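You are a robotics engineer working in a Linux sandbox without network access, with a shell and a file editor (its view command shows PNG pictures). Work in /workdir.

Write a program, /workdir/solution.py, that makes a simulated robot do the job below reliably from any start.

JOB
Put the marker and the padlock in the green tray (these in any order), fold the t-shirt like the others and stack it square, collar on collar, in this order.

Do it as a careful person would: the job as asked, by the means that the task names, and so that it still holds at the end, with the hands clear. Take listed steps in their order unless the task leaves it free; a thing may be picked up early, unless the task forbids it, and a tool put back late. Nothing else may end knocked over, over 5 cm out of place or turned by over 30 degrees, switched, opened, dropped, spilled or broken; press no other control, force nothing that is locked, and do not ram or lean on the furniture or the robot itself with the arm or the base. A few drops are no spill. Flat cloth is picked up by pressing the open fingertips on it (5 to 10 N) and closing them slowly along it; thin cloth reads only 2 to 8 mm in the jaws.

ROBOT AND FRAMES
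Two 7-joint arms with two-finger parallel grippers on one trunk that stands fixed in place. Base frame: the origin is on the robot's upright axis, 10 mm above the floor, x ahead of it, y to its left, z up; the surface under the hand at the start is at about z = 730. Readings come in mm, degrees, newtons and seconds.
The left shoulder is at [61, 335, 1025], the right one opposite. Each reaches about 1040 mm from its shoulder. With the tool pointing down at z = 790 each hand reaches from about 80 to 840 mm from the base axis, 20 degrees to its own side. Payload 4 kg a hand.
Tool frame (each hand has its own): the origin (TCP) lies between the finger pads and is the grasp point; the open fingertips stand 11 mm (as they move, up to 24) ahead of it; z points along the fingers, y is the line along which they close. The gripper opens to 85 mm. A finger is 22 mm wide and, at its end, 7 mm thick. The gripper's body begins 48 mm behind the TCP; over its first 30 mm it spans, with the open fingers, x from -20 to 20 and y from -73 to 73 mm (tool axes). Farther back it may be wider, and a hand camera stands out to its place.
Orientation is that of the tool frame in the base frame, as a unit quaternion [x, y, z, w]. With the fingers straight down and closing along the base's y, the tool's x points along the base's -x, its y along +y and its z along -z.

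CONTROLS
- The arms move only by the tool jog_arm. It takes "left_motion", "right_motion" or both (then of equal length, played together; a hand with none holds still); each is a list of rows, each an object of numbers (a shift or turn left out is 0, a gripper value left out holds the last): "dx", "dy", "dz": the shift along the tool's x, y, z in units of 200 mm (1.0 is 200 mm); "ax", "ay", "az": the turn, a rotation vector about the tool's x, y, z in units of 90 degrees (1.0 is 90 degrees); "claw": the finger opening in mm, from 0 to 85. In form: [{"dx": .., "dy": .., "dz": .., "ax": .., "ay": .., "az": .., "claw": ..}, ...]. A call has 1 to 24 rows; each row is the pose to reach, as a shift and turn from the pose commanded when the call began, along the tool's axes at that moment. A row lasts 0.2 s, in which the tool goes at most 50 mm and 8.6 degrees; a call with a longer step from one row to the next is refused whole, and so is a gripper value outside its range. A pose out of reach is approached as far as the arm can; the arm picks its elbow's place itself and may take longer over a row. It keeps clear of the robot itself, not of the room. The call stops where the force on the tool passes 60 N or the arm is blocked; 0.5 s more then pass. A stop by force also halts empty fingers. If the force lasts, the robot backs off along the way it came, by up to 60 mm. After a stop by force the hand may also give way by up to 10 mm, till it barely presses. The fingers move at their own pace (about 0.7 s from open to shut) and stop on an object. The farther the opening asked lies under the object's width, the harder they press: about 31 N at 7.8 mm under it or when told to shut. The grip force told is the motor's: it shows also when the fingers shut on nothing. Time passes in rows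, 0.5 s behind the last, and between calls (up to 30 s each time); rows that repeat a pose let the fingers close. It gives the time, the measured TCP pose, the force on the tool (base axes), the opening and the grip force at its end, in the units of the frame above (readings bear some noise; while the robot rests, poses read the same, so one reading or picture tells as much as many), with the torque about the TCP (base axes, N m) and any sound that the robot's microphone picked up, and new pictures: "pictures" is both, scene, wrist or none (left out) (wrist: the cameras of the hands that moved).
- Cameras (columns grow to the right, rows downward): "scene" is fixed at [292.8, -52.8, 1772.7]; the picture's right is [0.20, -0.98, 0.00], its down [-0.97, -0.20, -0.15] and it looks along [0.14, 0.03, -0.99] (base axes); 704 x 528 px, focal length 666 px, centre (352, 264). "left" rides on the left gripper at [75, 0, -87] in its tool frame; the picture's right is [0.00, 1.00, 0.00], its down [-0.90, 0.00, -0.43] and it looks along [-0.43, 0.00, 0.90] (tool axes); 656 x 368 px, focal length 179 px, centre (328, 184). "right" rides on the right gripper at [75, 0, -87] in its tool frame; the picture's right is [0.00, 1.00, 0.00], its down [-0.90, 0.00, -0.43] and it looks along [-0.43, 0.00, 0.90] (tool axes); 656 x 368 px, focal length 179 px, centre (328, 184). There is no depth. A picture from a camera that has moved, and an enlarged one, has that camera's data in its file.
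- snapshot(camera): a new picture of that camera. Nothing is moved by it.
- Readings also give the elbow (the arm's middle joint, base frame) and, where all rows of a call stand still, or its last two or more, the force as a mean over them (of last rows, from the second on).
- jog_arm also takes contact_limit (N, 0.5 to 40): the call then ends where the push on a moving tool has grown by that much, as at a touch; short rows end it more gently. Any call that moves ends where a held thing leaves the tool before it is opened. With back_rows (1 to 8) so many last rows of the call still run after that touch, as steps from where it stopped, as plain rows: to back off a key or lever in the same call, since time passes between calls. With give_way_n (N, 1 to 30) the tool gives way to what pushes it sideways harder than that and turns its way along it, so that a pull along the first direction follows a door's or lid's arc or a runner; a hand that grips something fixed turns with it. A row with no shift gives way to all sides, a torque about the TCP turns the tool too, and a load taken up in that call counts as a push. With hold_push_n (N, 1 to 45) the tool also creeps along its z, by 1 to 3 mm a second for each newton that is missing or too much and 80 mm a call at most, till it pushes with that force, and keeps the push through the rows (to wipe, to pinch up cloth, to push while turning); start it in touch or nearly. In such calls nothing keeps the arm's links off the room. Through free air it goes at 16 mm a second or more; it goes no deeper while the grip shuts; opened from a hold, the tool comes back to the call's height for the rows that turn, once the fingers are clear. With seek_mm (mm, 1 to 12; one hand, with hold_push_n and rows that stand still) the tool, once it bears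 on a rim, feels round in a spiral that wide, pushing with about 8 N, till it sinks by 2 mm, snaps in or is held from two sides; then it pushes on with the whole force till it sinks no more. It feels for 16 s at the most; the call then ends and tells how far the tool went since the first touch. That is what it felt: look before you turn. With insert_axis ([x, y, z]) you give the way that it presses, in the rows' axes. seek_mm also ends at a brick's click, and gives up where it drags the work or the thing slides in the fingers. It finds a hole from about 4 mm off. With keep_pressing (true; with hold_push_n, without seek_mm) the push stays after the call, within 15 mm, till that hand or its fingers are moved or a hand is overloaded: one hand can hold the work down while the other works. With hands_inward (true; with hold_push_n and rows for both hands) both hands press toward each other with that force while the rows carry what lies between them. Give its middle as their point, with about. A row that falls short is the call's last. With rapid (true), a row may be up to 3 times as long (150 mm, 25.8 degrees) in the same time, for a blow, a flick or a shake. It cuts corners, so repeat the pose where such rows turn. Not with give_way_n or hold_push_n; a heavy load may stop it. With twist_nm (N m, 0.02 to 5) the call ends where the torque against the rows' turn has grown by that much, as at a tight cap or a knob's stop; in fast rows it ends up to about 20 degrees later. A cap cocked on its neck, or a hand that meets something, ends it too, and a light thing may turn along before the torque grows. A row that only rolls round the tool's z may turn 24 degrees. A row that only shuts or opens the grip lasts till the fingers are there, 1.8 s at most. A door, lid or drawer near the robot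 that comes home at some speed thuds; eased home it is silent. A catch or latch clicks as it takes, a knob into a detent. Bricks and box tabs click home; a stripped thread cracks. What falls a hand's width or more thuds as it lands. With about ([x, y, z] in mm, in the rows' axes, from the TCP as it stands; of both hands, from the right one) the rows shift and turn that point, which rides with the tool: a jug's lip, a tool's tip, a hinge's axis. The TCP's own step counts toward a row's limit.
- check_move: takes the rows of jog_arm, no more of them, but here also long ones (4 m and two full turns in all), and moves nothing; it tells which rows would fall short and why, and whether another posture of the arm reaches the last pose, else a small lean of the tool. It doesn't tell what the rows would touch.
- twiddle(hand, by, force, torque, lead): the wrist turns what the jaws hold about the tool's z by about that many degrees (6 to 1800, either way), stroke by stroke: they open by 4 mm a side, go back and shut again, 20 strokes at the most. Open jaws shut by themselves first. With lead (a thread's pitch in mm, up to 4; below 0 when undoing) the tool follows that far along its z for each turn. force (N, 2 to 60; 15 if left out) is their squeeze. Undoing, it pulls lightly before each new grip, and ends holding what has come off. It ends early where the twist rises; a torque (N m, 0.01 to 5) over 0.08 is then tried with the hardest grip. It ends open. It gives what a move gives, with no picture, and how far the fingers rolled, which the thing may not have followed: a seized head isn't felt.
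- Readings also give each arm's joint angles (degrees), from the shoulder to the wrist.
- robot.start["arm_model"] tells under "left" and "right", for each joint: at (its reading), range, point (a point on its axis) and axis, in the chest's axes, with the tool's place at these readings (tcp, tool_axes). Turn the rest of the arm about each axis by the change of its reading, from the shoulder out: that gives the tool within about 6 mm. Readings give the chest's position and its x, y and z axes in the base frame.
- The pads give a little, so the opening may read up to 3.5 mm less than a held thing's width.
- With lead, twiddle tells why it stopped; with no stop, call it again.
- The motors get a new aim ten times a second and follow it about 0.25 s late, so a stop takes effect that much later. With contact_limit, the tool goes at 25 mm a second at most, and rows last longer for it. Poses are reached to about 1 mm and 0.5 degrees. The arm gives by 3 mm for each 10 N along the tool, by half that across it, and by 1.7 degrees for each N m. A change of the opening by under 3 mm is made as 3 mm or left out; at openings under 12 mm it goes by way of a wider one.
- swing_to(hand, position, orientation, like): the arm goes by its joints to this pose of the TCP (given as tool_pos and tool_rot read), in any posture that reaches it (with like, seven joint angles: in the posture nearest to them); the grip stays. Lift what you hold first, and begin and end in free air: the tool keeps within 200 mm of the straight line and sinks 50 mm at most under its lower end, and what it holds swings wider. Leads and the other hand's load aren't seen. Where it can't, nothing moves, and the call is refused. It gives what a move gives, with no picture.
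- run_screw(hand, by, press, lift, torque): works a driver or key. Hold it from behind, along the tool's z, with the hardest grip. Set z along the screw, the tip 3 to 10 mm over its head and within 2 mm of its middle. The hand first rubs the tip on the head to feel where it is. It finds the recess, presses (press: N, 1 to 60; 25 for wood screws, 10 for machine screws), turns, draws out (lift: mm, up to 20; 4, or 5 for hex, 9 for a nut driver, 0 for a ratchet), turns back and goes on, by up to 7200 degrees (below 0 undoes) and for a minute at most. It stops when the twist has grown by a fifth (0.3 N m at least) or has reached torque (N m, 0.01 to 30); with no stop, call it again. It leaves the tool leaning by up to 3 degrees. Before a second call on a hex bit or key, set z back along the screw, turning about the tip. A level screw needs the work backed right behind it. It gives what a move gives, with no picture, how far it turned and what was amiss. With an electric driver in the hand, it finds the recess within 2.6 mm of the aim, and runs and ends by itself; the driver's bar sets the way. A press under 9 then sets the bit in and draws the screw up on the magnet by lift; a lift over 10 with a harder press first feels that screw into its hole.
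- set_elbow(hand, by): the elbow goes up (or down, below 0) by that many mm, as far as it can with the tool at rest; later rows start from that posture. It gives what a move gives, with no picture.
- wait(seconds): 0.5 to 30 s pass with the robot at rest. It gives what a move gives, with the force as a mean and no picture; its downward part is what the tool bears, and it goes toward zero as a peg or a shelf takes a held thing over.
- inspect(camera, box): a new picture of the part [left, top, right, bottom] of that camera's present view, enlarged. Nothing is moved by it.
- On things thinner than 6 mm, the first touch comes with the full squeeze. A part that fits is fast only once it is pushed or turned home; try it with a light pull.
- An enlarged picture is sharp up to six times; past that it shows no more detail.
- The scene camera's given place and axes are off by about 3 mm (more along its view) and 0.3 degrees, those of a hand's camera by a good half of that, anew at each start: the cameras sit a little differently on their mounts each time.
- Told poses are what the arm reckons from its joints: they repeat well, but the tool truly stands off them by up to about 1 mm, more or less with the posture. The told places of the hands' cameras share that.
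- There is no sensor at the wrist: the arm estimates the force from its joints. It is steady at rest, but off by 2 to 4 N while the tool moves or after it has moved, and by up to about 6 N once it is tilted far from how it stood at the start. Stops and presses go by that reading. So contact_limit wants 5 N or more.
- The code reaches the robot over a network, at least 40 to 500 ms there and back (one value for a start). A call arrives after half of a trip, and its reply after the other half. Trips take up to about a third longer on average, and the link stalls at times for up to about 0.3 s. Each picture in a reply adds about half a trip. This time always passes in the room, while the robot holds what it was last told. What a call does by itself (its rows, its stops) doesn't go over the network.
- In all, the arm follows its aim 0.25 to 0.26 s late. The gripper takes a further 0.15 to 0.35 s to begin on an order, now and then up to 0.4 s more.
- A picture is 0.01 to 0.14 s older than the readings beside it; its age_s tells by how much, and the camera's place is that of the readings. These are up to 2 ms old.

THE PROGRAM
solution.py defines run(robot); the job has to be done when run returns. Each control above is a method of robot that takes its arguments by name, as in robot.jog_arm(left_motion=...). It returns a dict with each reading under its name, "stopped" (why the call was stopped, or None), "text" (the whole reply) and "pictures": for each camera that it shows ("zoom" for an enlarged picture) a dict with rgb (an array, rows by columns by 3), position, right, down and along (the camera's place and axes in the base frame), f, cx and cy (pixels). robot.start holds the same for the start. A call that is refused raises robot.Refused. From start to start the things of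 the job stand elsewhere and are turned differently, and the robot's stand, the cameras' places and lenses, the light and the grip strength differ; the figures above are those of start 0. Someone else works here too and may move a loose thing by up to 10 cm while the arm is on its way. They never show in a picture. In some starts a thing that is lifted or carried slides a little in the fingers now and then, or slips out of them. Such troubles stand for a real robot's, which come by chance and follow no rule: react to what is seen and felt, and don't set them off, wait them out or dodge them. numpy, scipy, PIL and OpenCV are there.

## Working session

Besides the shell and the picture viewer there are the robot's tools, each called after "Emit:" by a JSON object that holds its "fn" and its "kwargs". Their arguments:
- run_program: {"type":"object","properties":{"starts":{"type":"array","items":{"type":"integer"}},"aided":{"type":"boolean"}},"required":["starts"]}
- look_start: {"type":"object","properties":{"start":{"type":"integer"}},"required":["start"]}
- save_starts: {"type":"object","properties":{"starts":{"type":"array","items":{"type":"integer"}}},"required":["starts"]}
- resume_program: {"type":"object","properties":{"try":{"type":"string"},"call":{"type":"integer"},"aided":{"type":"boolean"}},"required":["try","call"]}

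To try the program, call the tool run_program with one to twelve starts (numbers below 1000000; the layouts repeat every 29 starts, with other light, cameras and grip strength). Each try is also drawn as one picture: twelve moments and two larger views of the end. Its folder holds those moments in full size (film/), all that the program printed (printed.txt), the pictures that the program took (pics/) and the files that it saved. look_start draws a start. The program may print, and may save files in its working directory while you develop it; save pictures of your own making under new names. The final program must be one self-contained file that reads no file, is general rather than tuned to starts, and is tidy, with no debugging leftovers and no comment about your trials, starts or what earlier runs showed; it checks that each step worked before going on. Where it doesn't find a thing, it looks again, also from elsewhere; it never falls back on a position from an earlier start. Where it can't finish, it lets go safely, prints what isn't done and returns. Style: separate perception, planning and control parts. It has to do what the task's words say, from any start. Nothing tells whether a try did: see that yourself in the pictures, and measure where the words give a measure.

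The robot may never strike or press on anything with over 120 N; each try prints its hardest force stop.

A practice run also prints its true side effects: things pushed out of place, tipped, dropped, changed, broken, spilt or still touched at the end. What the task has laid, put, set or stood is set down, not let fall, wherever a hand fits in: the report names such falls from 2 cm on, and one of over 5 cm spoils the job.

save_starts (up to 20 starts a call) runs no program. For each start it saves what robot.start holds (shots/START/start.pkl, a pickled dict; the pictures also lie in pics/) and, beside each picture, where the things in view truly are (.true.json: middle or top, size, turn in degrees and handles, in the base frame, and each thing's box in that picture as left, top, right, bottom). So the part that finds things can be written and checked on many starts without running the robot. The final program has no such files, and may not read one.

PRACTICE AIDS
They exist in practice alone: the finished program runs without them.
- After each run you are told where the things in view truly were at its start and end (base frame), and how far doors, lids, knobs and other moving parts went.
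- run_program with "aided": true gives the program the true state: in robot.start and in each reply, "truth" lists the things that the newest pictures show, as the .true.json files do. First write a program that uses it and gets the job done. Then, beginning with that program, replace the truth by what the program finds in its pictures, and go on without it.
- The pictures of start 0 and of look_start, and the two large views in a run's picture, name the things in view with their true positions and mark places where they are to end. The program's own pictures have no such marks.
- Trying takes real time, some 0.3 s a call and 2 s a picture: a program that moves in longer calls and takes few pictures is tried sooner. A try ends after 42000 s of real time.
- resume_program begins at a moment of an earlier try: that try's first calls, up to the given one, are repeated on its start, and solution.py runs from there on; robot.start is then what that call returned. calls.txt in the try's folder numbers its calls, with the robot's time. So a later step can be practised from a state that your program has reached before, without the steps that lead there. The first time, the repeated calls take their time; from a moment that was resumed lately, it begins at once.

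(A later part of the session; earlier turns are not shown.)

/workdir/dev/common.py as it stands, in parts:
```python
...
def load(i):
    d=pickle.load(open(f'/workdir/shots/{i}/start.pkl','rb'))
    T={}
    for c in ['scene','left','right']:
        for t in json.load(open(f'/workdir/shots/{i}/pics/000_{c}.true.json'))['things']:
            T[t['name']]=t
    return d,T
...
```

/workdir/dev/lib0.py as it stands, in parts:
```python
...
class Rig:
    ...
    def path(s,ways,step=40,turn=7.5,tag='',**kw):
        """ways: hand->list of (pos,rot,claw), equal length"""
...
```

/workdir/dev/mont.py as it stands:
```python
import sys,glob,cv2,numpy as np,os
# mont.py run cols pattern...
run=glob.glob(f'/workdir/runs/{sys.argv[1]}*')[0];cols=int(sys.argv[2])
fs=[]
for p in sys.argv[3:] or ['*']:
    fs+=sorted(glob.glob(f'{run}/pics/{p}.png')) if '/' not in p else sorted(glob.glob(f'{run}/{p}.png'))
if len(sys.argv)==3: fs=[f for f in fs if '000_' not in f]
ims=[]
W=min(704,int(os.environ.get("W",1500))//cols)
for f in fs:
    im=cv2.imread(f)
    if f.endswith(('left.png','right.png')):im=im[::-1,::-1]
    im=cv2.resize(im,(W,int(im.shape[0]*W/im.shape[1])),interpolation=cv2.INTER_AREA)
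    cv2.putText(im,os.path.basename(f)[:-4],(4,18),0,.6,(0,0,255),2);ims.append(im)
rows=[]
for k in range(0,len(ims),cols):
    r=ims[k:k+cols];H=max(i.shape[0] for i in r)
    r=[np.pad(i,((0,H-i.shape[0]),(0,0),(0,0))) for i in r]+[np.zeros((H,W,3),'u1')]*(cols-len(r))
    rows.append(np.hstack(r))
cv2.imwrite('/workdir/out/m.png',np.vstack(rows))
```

```bash
cd /workdir && ls runs/014_start3 runs/014_start3/film; ls runs/014_start3/pics | grep png | tail -6; cat runs/014_start3/printed.txt; tail -5 runs/014_start3/calls.txt | cut -c1-300; cat runs/014_start12/log.txt | sed -n 14,60p | cut -c1-230
```

```text
runs/014_start3:
calls.txt
film
film.png
log.txt
pics
printed.txt
solution.py

runs/014_start3/film:
00_0s.png
01_18s.png
02_35s.png
03_46s.png
04_59s.png
05_78s.png
06_89s.png
07_109s.png
08_125s.png
09_146s.png
10_180s.png
11_190s.png
109_right.png
111_right.png
116_left.png
116_right.png
117_left.png
117_right.png
{'INSET': (60, 80), 'SIDE_SWEEP': (25, 50)}
Trying again: a move was stopped (stopped in row 4 (left hand): the held thing left the tool; the commanded pose is now the measured one).
pinch [5.2, 3.6] [14. 16.]
want 136 crease 139 136
pinch [3.1, 4.0] [16. 16.]
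flap edge -106 -104
strip 697 x 262 hem -10 -271 shoulder -29 -293
pinch [9.2, 8.8] [12. 10.]
Not done: a move was stopped (stopped in row 18 (left hand): the held thing left the tool; the commanded pose is now the measured one).
89 175.4 s jog_arm
90 179.9 s jog_arm
91 180.8 s jog_arm
92 185.2 s jog_arm
93 189.5 s jog_arm
9 move<view<survey 4 t=23.3 wall 18  l[ 779.  120. 1079.] F[-3.  0. -1.] w85.2 q[ 24.  48.  21.  28. -12.  81. -13.] r[ 792. -399. 1080.] F[-1.  0.  2.] w85.2 q[-12.  49. -23.  27.  18.  84.   1.]
10 look<view<survey  t=23.3 wall 19 
    ! taken
11 look<view<survey  t=23.3 wall 19 
    ! taken
12 move<view<view_pile<measure_pile<survey 8 t=27.3 wall 23  r[ 484. -518. 1074.] F[-1. -0.  0.] w85.2 q[-42.  24. -30.  70.  12.  89.  18.]
13 look<view<view_pile<measure_pile<survey  t=27.3 wall 23 
    ! taken
14 move<view<view_pile<measure_pile<survey 4 t=29.9 wall 25  r[ 496. -676. 1074.] F[-0. -1.  1.] w85.2 q[-48.  38. -25.  46.  15.  99.  34.]
15 look<view<view_pile<measure_pile<survey  t=29.9 wall 26 
    ! taken
pile [ 518. -628.  774.] 4.2 351 276
table 733.5 shirt [ 326. -208.  734.] 4.0 699 495 [529. 376.]
16 move<view<search<put_things_in_tray 9 t=33.6 wall 28  l[ 412.  226. 1074.] F[ 0.  0. -0.] w85.2 q[ 34.   7.  21.  89.  -3.  84. -13.]
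17 look<view<search<put_things_in_tray  t=33.6 wall 29 
    ! taken
18 move<view<pick_up<move_to_tray<put_thing 6 t=37.1 wall 31  l[409. 194. 819.] F[-2.  0. -2.] w85.2 q[ 30.  26.  12. 117.  -9.  38.  24.]
19 look<view<pick_up<move_to_tray<put_thing  t=37.1 wall 32 
    ! taken
padlock [395. 203. 734.] 140.0 0.7163010835647583
20 move<pick_up<move_to_tray<put_things_in_ 2 t=39.0 wall 34  l[406. 193. 756.] F[-0. -2.  1.] w64.3 q[ 28.  34.   8. 120. -10.  26.  29.]
21 touch_down<pick_up<move_to_tray<put_thin 18 t=43.4 wall 36 stopped in row 18 (left hand): the force on the tool changed by as much as was asked; the commanded pose now lies on the row's line, as far along as the tool got l[406.
    ! stopped in row 18 (left hand): the force on the tool changed by as much as was asked; the commanded pose now lies on the row's line, as far along as the tool got
22 set_opening<pick_up<move_to_tray<put_thi 4 t=45.4 wall 39  l[406. 193. 733.] F[-0.  0. -4.] w40.0 q[ 26.  38.   7. 121. -11.  22.  29.]
23 move<pick_up<move_to_tray<put_things_in_ 3 t=46.9 wall 40  l[406. 193. 783.] F[-1. -1. -5.] w40.0 q[ 28.  30.   9. 119.  -9.  31.  27.]
24 move<set_down<move_to_tray<put_things_in 6 t=48.3 wall 42 stopped in row 4 (left hand): the held thing left the tool; the commanded pose is now the measured one l[497. 160. 783.] F[-2.  0. -2.] w0.0 q[ 22.  39.   1. 100.  -0.  
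    ! stopped in row 4 (left hand): the held thing left the tool; the commanded pose is now the measured one
Trying again: a move was stopped (stopped in row 4 (left hand): the held thing left the tool; the commanded pose is now the measured one).
25 move<move_to_tray<put_things_in_tray 1 t=49.2 wall 42  l[497. 160. 783.] F[-2.  0. -2.] w0.0 q[ 22.  39.   1. 100.  -0.  42.  48.]
26 move<view<search<put_things_in_tray 9 t=51.9 wall 44  l[ 410.  228. 1075.] F[ 0.  0. -0.] w84.8 q[ 30.   7.  16.  90.  -2.  84. -14.]
27 look<view<search<put_things_in_tray  t=51.9 wall 45 
    ! taken
28 move<view<pick_up<move_to_tray<put_thing 6 t=54.7 wall 47  l[446. 169. 818.] F[-0. -1. -2.] w84.8 q[ 27.  30.   6. 109.  -5.  42.  26.]
29 look<view<pick_up<move_to_tray<put_thing  t=54.7 wall 48 
    ! taken
padlock [431. 179. 734.] 132.0 0.706220269203186
30 move<pick_up<move_to_tray<put_things_in_ 2 t=56.4 wall 49  l[442. 167. 756.] F[-1. -1.  2.] w64.0 q[ 26.  37.   4. 112.  -4.  31.  29.]
31 touch_down<pick_up<move_to_tray<put_thin 18 t=57.9 wall 51 stopped in row 4 (left hand): the force on the tool changed by as much as was asked; the commanded pose now lies on the row's line, as far along as the tool got l[441. 
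    ! stopped in row 4 (left hand): the force on the tool changed by as much as was asked; the commanded pose now lies on the row's line, as far along as the tool got
Trying again: the fingers did not come down beside the padlock.
32 move<move_to_tray<put_things_in_tray 1 t=59.0 wall 52  l[442. 167. 783.] F[-3.  0.  0.] w64.0 q[ 26.  34.   4. 111.  -4.  35.  29.]
33 move<view<search<put_things_in_tray 7 t=61.2 wall 53  l[ 411.  227. 1074.] F[-0. -1. -2.] w84.8 q[ 30.   7.  16.  90.  -2.  83. -14.]
34 look<view<search<put_things_in_tray  t=61.2 wall 54 
    ! taken
35 move<view<pick_up<move_to_tray<put_thing 7 t=64.2 wall 57  l[440. 168. 818.] F[ 0.  1. -1.] w84.8 q[ 26.  30.   5. 109.  -3.  41.  32.]
36 look<view<pick_up<move_to_tray<put_thing  t=64.2 wall 57 
    ! taken
```

```bash
cd /workdir && python dev/mont.py 014_start3 3 '116_*' '117_*' 'film/11*' && cp out/m.png out/m2.png; ls runs/014_start12/pics | grep png | tr '\n' ' '; python dev/mont.py 014_start12 2 '03*_left' 'film/11*'
```

```text
000_left.png 000_right.png 000_scene.png 006_left.png 007_right.png 009_left.png 010_right.png 013_left.png 014_right.png 016_right.png 019_right.png 021_left.png 024_left.png 034_left.png 037_left.png 043_left.png 045_left.png 051_left.png 054_left.png 060_left.png 062_left.png 069_left.png 
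```

View /workdir/out/m2.png

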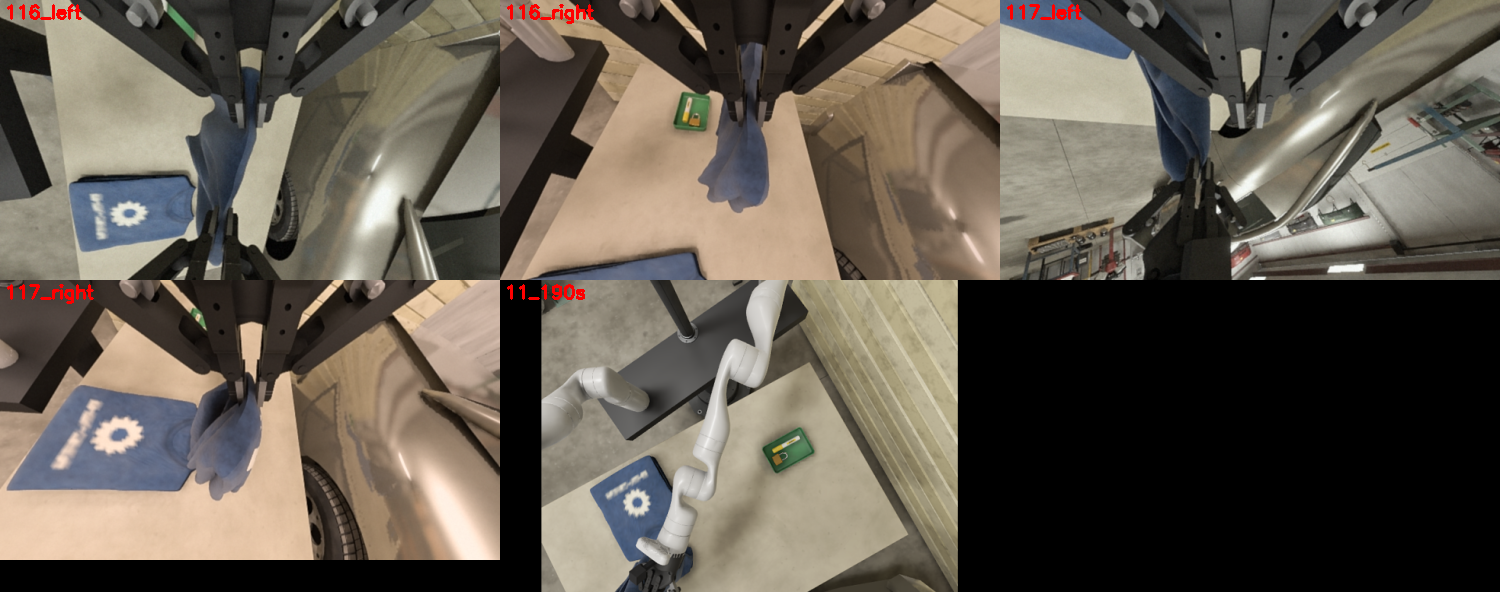

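View /workdir/out/m.png

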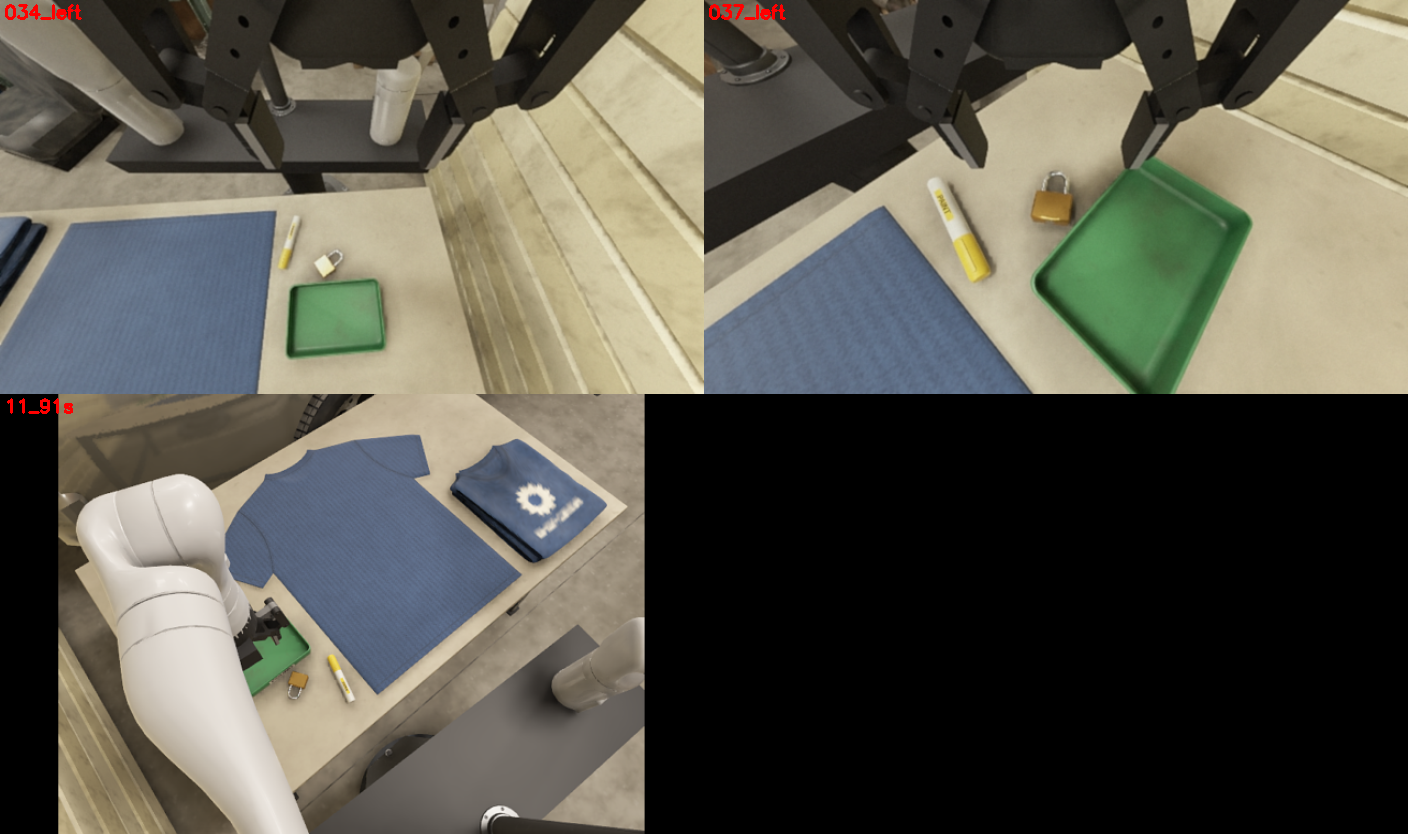

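```bash
cd /workdir && grep -H "left the tool" runs/*/log.txt | grep -v "    !" | grep -v "Trying\|Not done" | cut -c1-130; for s in 1 2 3 7 9 10 12 18 20 21 24 25; do echo "== $s: $(cat runs/013_start$s/printed.txt | grep -v '^{' | tr '\n' '|' | cut -c1-420)"; done
```

```text
runs/012_start2/log.txt:32 move<pick_up<put_things_in_tray 3 t=57.9 wall 48 stopped in row 3 (left hand): the held thing left the 
runs/013_start2/log.txt:83 move<slide_pile<stack 4 t=151.3 wall 938 stopped in row 4 (right hand): the held thing left the tool; t
runs/014_start12/log.txt:24 move<set_down<move_to_tray<put_things_in 6 t=48.3 wall 42 stopped in row 4 (left hand): the held thing
runs/014_start2/log.txt:24 move<set_down<move_to_tray<put_things_in 15 t=44.7 wall 40 stopped in row 3 (left hand): the held thing
runs/014_start2/log.txt:84 move<slide_pile<stack 4 t=158.1 wall 1113 stopped in row 4 (right hand): the held thing left the tool; 
runs/014_start3/log.txt:24 move<set_down<move_to_tray<put_things_in 8 t=46.0 wall 41 stopped in row 4 (left hand): the held thing 
runs/014_start3/log.txt:93 move<stack 18 t=189.5 wall 1699 stopped in row 18 (left hand): the held thing left the tool; the comman
== 1: pile [ 416. -712.  770.] -3.2 352 276|table 733.5 shirt [ 276. -277.  734.] -2.9 701 496 [531. 377.]|shirt [ 277. -277.  734.] -2.9 700 495 [527. 380.]|pinch [4.1, 4.3] [np.float64(1.5), np.float64(4.5)]|want 141 crease 144 143|pinch [3.2, 3.2] [np.float64(2.5), np.float64(7.5)]|flap edge -93 -93|strip 692 x 279 hem -6 -291 shoulder -24 -296|slide 110.0|pile [ 419. -597.  768.] -0.9 353 273|pinch [6.7, 6.7] [np.float
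== 2: pile [ 566. -737.  770.] 5.5 352 276|table 731.5 shirt [ 353. -323.  732.] 5.9 703 500 [529. 378.]|Trying again: the jaws read 0.0 mm, which is not the padlock.|shirt [ 353. -323.  732.] 5.8 705 496 [528. 381.]|pinch [1.9, 3.2] [np.float64(4.5), np.float64(8.5)]|want 141 crease 145 140|pinch [2.6, 3.2] [np.float64(6.5), np.float64(13.5)]|flap edge -117 -88|strip 687 x 271 hem -12 -283 shoulder -32 -303|slide 190.0|No
== 3: pile [ 415. -762.  776.] -6.7 353 276|table 738.5 shirt [ 303. -312.  738.] -7.0 703 501 [529. 379.]|shirt [ 304. -311.  738.] -7.0 703 496 [531. 381.]|pinch [4.4, 4.8] [np.float64(4.5), np.float64(8.5)]|want 141 crease 151 152|pinch [3.6, 3.1] [np.float64(6.5), np.float64(12.5)]|flap edge -104 -105|strip 700 x 283 hem -21 -305 shoulder -22 -303|slide 190.0|pile [ 434. -569.  776.] -4.1 351 272|pinch [12.4, 14.1] [np
== 7: pile [ 515. -520.  772.] 2.5 353 277|table 739.5 shirt [ 324. -102.  740.] 3.6 702 497 [527. 379.]|shirt [ 325. -102.  740.] 4.0 700 495 [528. 374.]|pinch [0.0, 3.7] [np.float64(3.5), np.float64(12.5)]|want 141 crease 221 125|pinch [1.2, 3.9] [np.float64(3.5), np.float64(13.5)]|flap edge -165 -214|strip 683 x 275 hem -18 -281 shoulder -121 -402|slide 0.0|pile [ 515. -520.  772.] 2.5 353 277|Not done: the left hand ca
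== 9: pile [ 392. -638.  768.] 0.6 354 277|table 733.5 shirt [ 230. -186.  734.] -1.2 705 499 [534. 379.]|Trying again: the marker is no longer where it was.|shirt [ 231. -184.  734.] -1.2 702 500 [530. 376.]|pinch [4.4, 3.6] [np.float64(6.5), np.float64(10.5)]|want 142 crease 147 128|pinch [2.9, 3.6] [np.float64(8.5), np.float64(11.5)]|flap edge -104 -102|strip 697 x 288 hem -9 -299 shoulder -43 -329|slide 0.0|pile [ 392.
== 10: pile [ 489. -527.  768.] 1.8 350 275|table 732.5 shirt [313. -98. 732.] 1.4 702 497 [528. 377.]|Trying again: the left hand fell 59 mm short of its aim.|Not done: the left hand fell 247 mm short of its aim.|
== 12: pile [ 519. -628.  766.] 4.4 353 276|table 733.5 shirt [ 326. -208.  734.] 4.0 699 495 [529. 376.]|shirt [ 327. -207.  734.] 3.8 698 493 [525. 379.]|pinch [5.2, 0.0] [np.float64(0.5), np.float64(6.5)]|want 141 crease 122 278|Not done: the left hand fell 205 mm short of its aim.|
== 18: pile [ 430. -668.  772.] -4.6 353 276|table 735.5 shirt [ 306. -200.  736.] -5.3 701 498 [530. 378.]|shirt [ 305. -199.  736.] -5.3 703 494 [532. 379.]|pinch [4.0, 0.0] [np.float64(1.5), np.float64(8.5)]|want 141 crease 123 278|Not done: the left hand fell 112 mm short of its aim.|
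== 20: pile [ 388. -547.  764.] -1.7 353 277|table 730.5 shirt [ 241. -101.  730.] -2.5 701 497 [528. 379.]|shirt [242. -99. 730.] -2.5 702 493 [528. 378.]|pinch [3.9, 3.9] [np.float64(2.5), np.float64(8.5)]|want 141 crease 145 134|pinch [3.5, 3.1] [np.float64(4.5), np.float64(9.5)]|Not done: the right hand fell 14 mm short of its aim.|
== 21: pile [ 379. -587.  766.] -0.7 351 276|table 732.5 shirt [ 226. -150.  732.] -1.4 702 497 [534. 378.]|shirt [ 229. -148.  732.] -1.5 696 495 [525. 378.]|pinch [4.3, 3.2] [np.float64(1.5), np.float64(6.5)]|want 141 crease 141 144|pinch [3.6, 3.6] [np.float64(3.5), np.float64(6.5)]|flap edge -96 -95|strip 689 x 282 hem -8 -300 shoulder -29 -300|slide 0.0|pile [ 380. -587.  766.] -0.7 354 276|pinch [8.6, 6.8] [np.float64
== 24: pile [ 421. -557.  768.] -5.0 352 277|table 729.5 shirt [ 296. -110.  730.] -5.2 702 500 [533. 379.]|shirt [ 298. -107.  730.] -5.5 701 498 [526. 381.]|pinch [0.0, 3.5] [np.float64(3.5), np.float64(10.5)]|want 141 crease 220 123|pinch [3.2, 6.4] [np.float64(3.5), np.float64(11.5)]|flap edge -179 -171|strip 691 x 304 hem -16 -313 shoulder -111 -428|slide 0.0|pile [ 420. -557.  766.] -4.9 353 278|Not done: the left han
== 25: pile [ 480. -704.  788.] -4.8 352 277|table 748.5 shirt [ 356. -257.  748.] -5.6 703 500 [530. 378.]|shirt [ 357. -256.  748.] -5.4 702 494 [528. 379.]|pinch [4.8, 4.0] [np.float64(1.5), np.float64(7.5)]|want 141 crease 142 137|pinch [3.6, 2.8] [np.float64(3.5), np.float64(12.5)]|flap edge -85 -86|strip 694 x 282 hem -2 -286 shoulder -21 -302|slide 165.0|pile [ 491. -536.  786.] -2.3 353 272|pinch [8.0, 10.4] [np.flo
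```

```bash
cd /workdir && for r in 014_start2 014_start3 013_start2 013_start3 013_start12 012_start2; do echo == $r; grep -v "look<\|! taken\|    !" runs/$r/log.txt | sed -n 10,27p | sed 's/stopped in row \([0-9]*\) (left hand): the \([a-z]* [a-z]*\)[^[]* l\[/STOP\1 \2 l[/' | cut -c1-150; done; python - <<'E'
import sys;sys.path[:0]=['dev']
from common import *
for s in (2,3,12):
    d,T=load(s);print(T['green tray'],T['padlock'] if 'padlock' in T else T.keys())
E
```

```text
== 014_start2
table 732.5 shirt [ 353. -323.  732.] 5.9 703 500 [529. 378.]
16 move<view<search<put_things_in_tray 8 t=30.4 wall 26  l[ 425.  120. 1073.] F[-2. -2.  1.] w85.1 q[ 45.  15.  20.  80.  -5.  86. -25.]
18 move<view<pick_up<move_to_tray<put_thing 7 t=33.9 wall 30  l[421. 238. 817.] F[-1. -0.  2.] w85.1 q[ 32.  27.  25. 118. -18.  38. -24.]
padlock [406. 234. 732.] 212.0 0.7055127024650574
20 move<pick_up<move_to_tray<put_things_in_ 2 t=35.8 wall 32  l[420. 244. 755.] F[-0. -1.  1.] w64.3 q[ 28.  35.  20. 121. -24.  28. -22.]
21 touch_down<pick_up<move_to_tray<put_thin 18 t=39.7 wall 35 STOP17 force on l[421. 243. 728.] F[-1.  0.  2.] w64.3 q[ 26.  39.  17. 122. -27.  23. -
22 set_opening<pick_up<move_to_tray<put_thi 4 t=41.7 wall 37  l[420. 243. 735.] F[-1. -0.  1.] w40.0 q[ 26.  38.  18. 122. -26.  24. -20.]
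23 move<pick_up<move_to_tray<put_things_in_ 3 t=43.6 wall 39  l[420. 243. 784.] F[-1. -2. -1.] w40.0 q[ 30.  31.  23. 120. -21.  32. -24.]
24 move<set_down<move_to_tray<put_things_in 15 t=44.7 wall 40 STOP3 held thing l[447. 205. 784.] F[-2.  0.  2.] w20.8 q[ 30.  34.  17. 113. -16.  35. 
Trying again: a move was stopped (stopped in row 3 (left hand): the held thing left the tool; the commanded pose is now the measured one).
25 move<move_to_tray<put_things_in_tray 1 t=45.5 wall 41  l[446. 205. 783.] F[-2.  0.  2.] w0.0 q[ 30.  34.  17. 113. -16.  35. -13.]
26 move<view<search<put_things_in_tray 7 t=47.5 wall 42  l[ 423.  121. 1072.] F[-1. -2.  1.] w85.1 q[ 42.  15.  17.  81.  -4.  86. -25.]
28 move<view<pick_up<move_to_tray<put_thing 7 t=50.3 wall 45  l[423. 225. 818.] F[-2. -1.  2.] w85.1 q[ 32.  27.  22. 117. -16.  38. -28.]
padlock [409. 220. 732.] 212.0 0.6953529119491577
30 move<pick_up<move_to_tray<put_things_in_ 2 t=52.2 wall 48  l[422. 229. 755.] F[-2. -1.  1.] w64.3 q[ 28.  35.  17. 120. -22.  28. -25.]
31 touch_down<pick_up<move_to_tray<put_thin 18 t=56.1 wall 50 STOP16 force on l[423. 228. 728.] F[-1. -1.  3.] w64.3 q[ 26.  39.  15. 120. -24.  24. -
32 set_opening<pick_up<move_to_tray<put_thi 4 t=58.5 wall 53  l[423. 228. 734.] F[-2. -1.  2.] w40.0 q[ 26.  38.  15. 120. -24.  24. -24.]
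33 move<pick_up<move_to_tray<put_things_in_ 3 t=59.7 wall 54  l[422. 228. 785.] F[-0.  0. -2.] w40.0 q[ 30.  31.  20. 119. -19.  33. -28.]
== 014_start3
table 738.5 shirt [ 303. -312.  738.] -7.0 703 501 [529. 379.]
16 move<view<search<put_things_in_tray 8 t=32.2 wall 28  l[ 461.   80. 1079.] F[-1.  0.  1.] w85.3 q[ 44.  22.  20.  69.  -7.  90. -26.]
18 move<view<pick_up<move_to_tray<put_thing 7 t=35.2 wall 31  l[523. 223. 821.] F[ 0. -1.  1.] w85.3 q[20. 36. 11. 97. -9. 48. 31.]
padlock [512. 232. 738.] 144.0 0.6965130567550659
20 move<pick_up<move_to_tray<put_things_in_ 2 t=36.9 wall 33  l[525. 222. 761.] F[-1. -0.  1.] w64.5 q[ 20.  42.  11. 100. -11.  40.  32.]
21 touch_down<pick_up<move_to_tray<put_thin 18 t=40.8 wall 36 STOP16 force on l[525. 222. 735.] F[-2. -0.  2.] w64.5 q[ 19.  45.  10. 100. -12.  36.  
22 set_opening<pick_up<move_to_tray<put_thi 4 t=43.3 wall 38  l[525. 222. 742.] F[-0.  0.  1.] w39.9 q[ 20.  44.  10. 100. -12.  37.  33.]
23 move<pick_up<move_to_tray<put_things_in_ 3 t=44.6 wall 40  l[525. 222. 792.] F[-1.  1. -1.] w39.9 q[ 20.  39.  11.  98. -10.  44.  31.]
24 move<set_down<move_to_tray<put_things_in 8 t=46.0 wall 41 STOP4 held thing l[553. 119. 790.] F[-1.  1.  1.] w15.1 q[26. 44.  4. 85. -3. 50. 42.]
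Trying again: a move was stopped (stopped in row 4 (left hand): the held thing left the tool; the commanded pose is now the measured one).
25 move<move_to_tray<put_things_in_tray 1 t=46.8 wall 42  l[553. 119. 790.] F[-1.  1.  1.] w0.0 q[26. 44.  4. 85. -3. 50. 42.]
26 move<view<search<put_things_in_tray 8 t=49.8 wall 44  l[ 461.   79. 1078.] F[ 0.  0. -0.] w85.3 q[ 43.  22.  18.  69.  -7.  90. -26.]
28 move<view<pick_up<move_to_tray<put_thing 7 t=53.4 wall 48  l[542. 175. 825.] F[-2. -1.  1.] w85.3 q[23. 38.  8. 91. -6. 52. 32.]
padlock [531. 189. 738.] 132.0 0.7011867761611938
30 move<pick_up<move_to_tray<put_things_in_ 2 t=55.5 wall 50  l[542. 178. 760.] F[-1. -1. -0.] w64.5 q[22. 44.  7. 94. -8. 42. 37.]
31 touch_down<pick_up<move_to_tray<put_thin 18 t=59.3 wall 52 STOP16 force on l[541. 178. 735.] F[0. 0. 1.] w64.5 q[21. 47.  6. 95. -8. 39. 37.]
32 set_opening<pick_up<move_to_tray<put_thi 4 t=61.8 wall 55  l[542. 178. 742.] F[-0.  0.  4.] w39.9 q[21. 46.  6. 94. -8. 40. 37.]
33 move<pick_up<move_to_tray<put_things_in_ 3 t=63.8 wall 57  l[542. 178. 791.] F[-1. -0. -1.] w39.9 q[22. 41.  7. 93. -6. 46. 36.]
== 013_start2
table 731.5 shirt [ 353. -323.  732.] 5.9 703 500 [529. 378.]
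16 move<view<search<put_things_in_tray 8 t=29.9 wall 28  l[ 425.  120. 1073.] F[-1. -0.  2.] w85.1 q[ 44.  15.  20.  80.  -5.  86. -24.]
18 move<view<pick_up<put_things_in_tray 7 t=33.3 wall 31  l[420. 239. 818.] F[-1. -1.  2.] w85.1 q[ 32.  27.  24. 118. -17.  39. -25.]
padlock [406. 234. 732.] 212.0 0.7114897966384888
20 move<pick_up<put_things_in_tray 2 t=35.2 wall 34  l[420. 242. 754.] F[-1. -1.  1.] w64.3 q[ 27.  35.  19. 121. -24.  27. -22.]
21 touch_down<pick_up<put_things_in_tray 18 t=38.8 wall 36 STOP15 force on l[420. 242. 728.] F[-1.  0.  3.] w64.3 q[ 25.  39.  16. 122. -26.  22. -20.
22 set_opening<pick_up<put_things_in_tray 4 t=41.0 wall 38  l[420. 242. 735.] F[-2. -1.  2.] w0.0 q[ 25.  38.  16. 122. -26.  23. -20.]
23 move<pick_up<put_things_in_tray 3 t=42.1 wall 39  l[419. 242. 785.] F[-1. -1.  1.] w0.0 q[ 29.  31.  22. 121. -21.  32. -24.]
Trying again: the jaws read 0.0 mm, which is not the padlock.
24 move<put_things_in_tray 2 t=43.2 wall 40  l[420. 242. 844.] F[-0. -1.  2.] w0.0 q[ 33.  23.  26. 117. -16.  42. -30.]
25 move<view<search<put_things_in_tray 6 t=45.0 wall 41  l[ 423.  120. 1072.] F[-1.  1.  1.] w85.1 q[ 44.  15.  18.  81.  -4.  86. -26.]
27 move<view<pick_up<put_things_in_tray 7 t=47.9 wall 45  l[489. 266. 816.] F[-3. -2.  2.] w85.1 q[ 24.  33.  24. 107. -18.  44. -19.]
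padlock [474. 260. 732.] 208.0 0.7171869874000549
29 move<pick_up<put_things_in_tray 2 t=49.3 wall 46  l[488. 267. 754.] F[-0. -1.  3.] w64.3 q[ 23.  40.  21. 109. -24.  35. -14.]
30 touch_down<pick_up<put_things_in_tray 18 t=53.1 wall 49 STOP16 force on l[488. 267. 728.] F[-2. -1.  3.] w64.3 q[ 21.  43.  19. 110. -25.  31. -13.
31 set_opening<pick_up<put_things_in_tray 4 t=55.5 wall 52  l[488. 267. 735.] F[-1. -1.  2.] w40.0 q[ 22.  42.  20. 110. -25.  32. -14.]
32 move<pick_up<put_things_in_tray 3 t=57.5 wall 54  l[488. 267. 784.] F[-2. -1. -1.] w40.0 q[ 24.  36.  23. 108. -21.  40. -16.]
33 move<set_down<put_things_in_tray 15 t=61.2 wall 58  l[561.  39. 781.] F[-2. -2. -0.] w40.0 q[27. 50. -6. 75.  6. 55. 50.]
== 013_start3
table 738.5 shirt [ 303. -312.  738.] -7.0 703 501 [529. 379.]
16 move<view<search<put_things_in_tray 8 t=32.3 wall 28  l[ 460.   80. 1078.] F[-1.  0.  0.] w85.3 q[ 45.  22.  20.  69.  -7.  90. -26.]
18 move<view<pick_up<put_things_in_tray 7 t=35.4 wall 31  l[524. 221. 823.] F[ 0. -1.  1.] w85.3 q[21. 36. 12. 97. -9. 49. 31.]
padlock [512. 231. 738.] 148.0 0.7028231620788574
20 move<pick_up<put_things_in_tray 2 t=36.9 wall 33  l[526. 222. 761.] F[-1.  0.  2.] w64.5 q[ 20.  42.  10. 100. -11.  39.  30.]
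21 touch_down<pick_up<put_things_in_tray 18 t=40.8 wall 35 STOP16 force on l[526. 222. 735.] F[-2.  0.  2.] w64.5 q[ 19.  45.  10. 100. -12.  36.  30.
22 set_opening<pick_up<put_things_in_tray 4 t=43.4 wall 38  l[526. 222. 741.] F[0. 0. 0.] w39.9 q[ 19.  44.  10. 100. -12.  36.  30.]
23 move<pick_up<put_things_in_tray 3 t=44.6 wall 39  l[526. 222. 793.] F[-1.  1. -0.] w39.9 q[ 20.  38.  11.  99. -10.  44.  28.]
24 move<set_down<put_things_in_tray 9 t=47.2 wall 42  l[587.  -4. 786.] F[ 0. -1. -0.] w39.9 q[31. 55. -4. 62.  4. 62. 62.]
26 move<set_down<put_things_in_tray 1 t=48.3 wall 44  l[588.  -4. 772.] F[-0. -0. -1.] w39.9 q[31. 57. -4. 62.  4. 62. 62.]
27 touch_down<set_down<put_things_in_tray 20 t=52.6 wall 48 STOP18 force on l[589.  -5. 745.] F[-1.  0.  1.] w39.9 q[30. 59. -4. 63.  4. 58. 62.]
28 set_opening<set_down<put_things_in_tray 4 t=54.4 wall 50  l[588.  -4. 748.] F[-1. -0.  0.] w52.5 q[30. 58. -4. 63.  4. 59. 62.]
29 move<set_down<put_things_in_tray 2 t=55.5 wall 51  l[588.  -4. 818.] F[-0. -0. -1.] w52.5 q[30. 54. -5. 60.  4. 67. 62.]
30 move<view<search<put_things_in_tray 13 t=58.8 wall 53  l[ 461.   78. 1078.] F[ 0.  1. -1.] w85.3 q[ 42.  22.  16.  69.  -6.  90. -27.]
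32 move<view<search<put_things_in_tray 1 t=60.4 wall 55  l[ 459.   79. 1079.] F[-1.  1.  0.] w85.3 q[ 42.  22.  16.  69.  -6.  90. -27.]
34 move<view<pick_up<put_things_in_tray 7 t=63.2 wall 58  l[380.   5. 823.] F[-0.  0.  1.] w85.3 q[ 55.  34.  14. 101. -11.  47. -44.]
marker [379.   4. 738.] 8.0 0.7575827240943909
36 move<pick_up<put_things_in_tray 2 t=65.3 wall 60  l[380.   4. 761.] F[-1. -1.  2.] w41.6 q[ 53.  40.  12. 104. -13.  36. -42.]
== 013_start12
table 733.5 shirt [ 326. -208.  734.] 4.0 699 495 [529. 376.]
16 move<view<search<put_things_in_tray 9 t=33.0 wall 28  l[ 410.  225. 1074.] F[ 0. -0. -0.] w85.2 q[ 35.   7.  21.  90.  -3.  83. -13.]
18 move<view<pick_up<put_things_in_tray 6 t=35.8 wall 31  l[408. 198. 819.] F[-0. -0. -0.] w85.2 q[ 30.  26.  12. 117.  -9.  38.  24.]
padlock [395. 203. 734.] 140.0 0.7074231505393982
20 move<pick_up<put_things_in_tray 2 t=37.5 wall 33  l[407. 192. 755.] F[-1. -1.  2.] w64.3 q[ 27.  34.   8. 120. -11.  26.  29.]
21 touch_down<pick_up<put_things_in_tray 18 t=41.9 wall 36 STOP18 force on l[408. 192. 726.] F[-1. -0.  2.] w64.3 q[ 26.  39.   6. 121. -11.  21.  29.
22 set_opening<pick_up<put_things_in_tray 4 t=43.8 wall 38  l[408. 192. 733.] F[-2.  0. -2.] w40.0 q[ 26.  38.   7. 121. -11.  22.  29.]
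23 move<pick_up<put_things_in_tray 3 t=45.1 wall 39  l[408. 192. 783.] F[-2.  3. -5.] w40.0 q[ 28.  31.   9. 119.  -9.  31.  28.]
24 move<set_down<put_things_in_tray 6 t=47.0 wall 41  l[547. 150. 783.] F[-2.  0. -3.] w40.0 q[18. 44. -4. 90.  4. 47. 62.]
26 move<set_down<put_things_in_tray 1 t=48.2 wall 43  l[547. 149. 768.] F[ 1.  1. -4.] w40.0 q[18. 45. -4. 90.  4. 45. 62.]
27 touch_down<set_down<put_things_in_tray 20 t=52.5 wall 48 STOP18 force on l[547. 149. 737.] F[-1. -1.  0.] w40.0 q[18. 48. -3. 91.  3. 41. 63.]
28 set_opening<set_down<put_things_in_tray 4 t=54.4 wall 50  l[547. 149. 739.] F[-2. -1. -3.] w52.4 q[18. 48. -3. 91.  3. 41. 63.]
29 move<set_down<put_things_in_tray 2 t=55.5 wall 51  l[547. 149. 808.] F[-1.  0. -2.] w52.4 q[18. 41. -4. 89.  3. 50. 63.]
30 move<view<search<put_things_in_tray 11 t=58.4 wall 53  l[ 410.  229. 1075.] F[-2. -0. -3.] w85.2 q[ 28.   7.  13.  90.  -1.  84. -14.]
32 move<view<search<put_things_in_tray 1 t=60.2 wall 55  l[ 411.  228. 1073.] F[-2. -1. -1.] w85.2 q[ 27.   7.  13.  89.  -2.  84. -14.]
34 move<view<search<put_things_in_tray 4 t=62.8 wall 58  l[370. 348. 954.] F[-1. -2. -3.] w85.2 q[ 15.   5.  20. 115.  -2.  60.   6.]
36 move<view<search<put_things_in_tray 6 t=66.3 wall 62  l[371. 118. 953.] F[-0. -1. -2.] w85.2 q[ 41.  13.   8. 105.  -2.  62. -32.]
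38 move<view<pick_up<put_things_in_tray 4 t=68.6 wall 64  l[387.  85. 818.] F[-3.  0. -1.] w85.2 q[ 40.  30.   5. 110.  -4.  41. -25.]
== 012_start2
16 move<view<search<put_things_in_tray 8 t=30.6 wall 24  l[ 424.  121. 1072.] F[-1. -2.  2.] w85.1 q[ 44.  15.  20.  81.  -5.  85. -25.]
18 move<view<pick_up<put_things_in_tray 7 t=33.2 wall 27  l[421. 239. 817.] F[-2. -0.  3.] w85.1 q[ 32.  27.  24. 118. -18.  39. -24.]
padlock [406. 235. 732.] 212.0 0.7091052532196045
20 move<pick_up<put_things_in_tray 2 t=35.2 wall 29  l[419. 243. 753.] F[-1. -1.  1.] w64.3 q[ 27.  35.  19. 121. -25.  27. -21.]
21 touch_down<pick_up<put_things_in_tray 18 t=38.9 wall 31 STOP16 force on l[419. 242. 727.] F[-0. -1.  4.] w64.3 q[ 25.  39.  16. 122. -27.  23. -19.
22 set_opening<pick_up<put_things_in_tray 4 t=42.0 wall 34  l[418. 242. 734.] F[-1. -1.  2.] w0.0 q[ 26.  38.  17. 122. -26.  24. -20.]
23 move<pick_up<put_things_in_tray 3 t=43.1 wall 34  l[418. 242. 785.] F[-0. -2.  2.] w0.0 q[ 30.  31.  22. 120. -22.  32. -24.]
Trying again: the jaws read 0.0 mm, which is not the padlock.
24 move<put_things_in_tray 2 t=44.2 wall 35  l[419. 242. 845.] F[-1. -1.  2.] w0.0 q[ 34.  24.  27. 117. -16.  43. -29.]
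25 move<view<search<put_things_in_tray 6 t=46.0 wall 37  l[ 422.  120. 1071.] F[-1. -0.  1.] w85.1 q[ 44.  15.  20.  81.  -5.  85. -25.]
27 move<view<pick_up<put_things_in_tray 7 t=48.8 wall 40  l[499. 268. 816.] F[-1. -0.  1.] w85.1 q[ 23.  34.  23. 104. -18.  45. -11.]
padlock [482. 265. 732.] 204.0 0.6899056434631348
29 move<pick_up<put_things_in_tray 2 t=50.2 wall 41  l[498. 272. 754.] F[-2. -1.  1.] w64.3 q[ 22.  41.  22. 108. -23.  36. -10.]
30 touch_down<pick_up<put_things_in_tray 18 t=54.0 wall 44 STOP16 force on l[498. 272. 728.] F[-1. -1.  3.] w64.3 q[ 21.  44.  19. 108. -25.  32.  -9.
31 set_opening<pick_up<put_things_in_tray 4 t=56.5 wall 46  l[497. 271. 735.] F[-1. -2.  1.] w40.0 q[ 21.  43.  20. 108. -24.  33.  -9.]
32 move<pick_up<put_things_in_tray 3 t=57.9 wall 48 STOP3 held thing l[498. 272. 785.] F[-2.  0.  0.] w20.8 q[ 23.  37.  23. 107. -21.  40. -12.]
Trying again: a move was stopped (stopped in row 3 (left hand): the held thing left the tool; the commanded pose is now the measured one).
33 move<put_things_in_tray 2 t=59.0 wall 48  l[498. 271. 846.] F[-2. -1.  1.] w0.0 q[ 25.  31.  26. 103. -17.  49. -15.]
{'name': 'green tray', 'centre': [543.0, 91.0, 749.0], 'size': [180.0, 120.0, 30.0], 'yaw': -84.0, 'tilt': 0, 'foot_top_z': [734.0, 764.0], 'box': [397, 156, 482, 208]} {'name': 'padlock', 'centre': [404.0, 234.0, 742.0], 'size': [40.0, 65.0, 16.0], 'yaw': 116.0, 'tilt': 0, 'foot_top_z': [734.0, 750.0], 'box': [502, 111, 527, 142]}
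{'name': 'green tray', 'centre': [581.0, 47.0, 756.0], 'size': [180.0, 120.0, 30.0], 'yaw': -97.0, 'tilt': 0, 'foot_top_z': [741.0, 771.0], 'box': [475, 139, 613, 212]} {'name': 'padlock', 'centre': [512.0, 231.0, 749.0], 'size': [40.0, 65.0, 16.0], 'yaw': 52.0, 'tilt': 0, 'foot_top_z': [741.0, 757.0], 'box': [626, 132, 656, 161]}
{'name': 'green tray', 'centre': [530.0, 196.0, 747.0], 'size': [180.0, 120.0, 30.0], 'yaw': -86.0, 'tilt': 0, 'foot_top_z': [732.0, 762.0], 'box': [475, 126, 594, 188]} {'name': 'padlock', 'centre': [394.0, 204.0, 740.0], 'size': [40.0, 65.0, 16.0], 'yaw': 47.0, 'tilt': 0, 'foot_top_z': [732.0, 748.0], 'box': [538, 70, 584, 108]}
```

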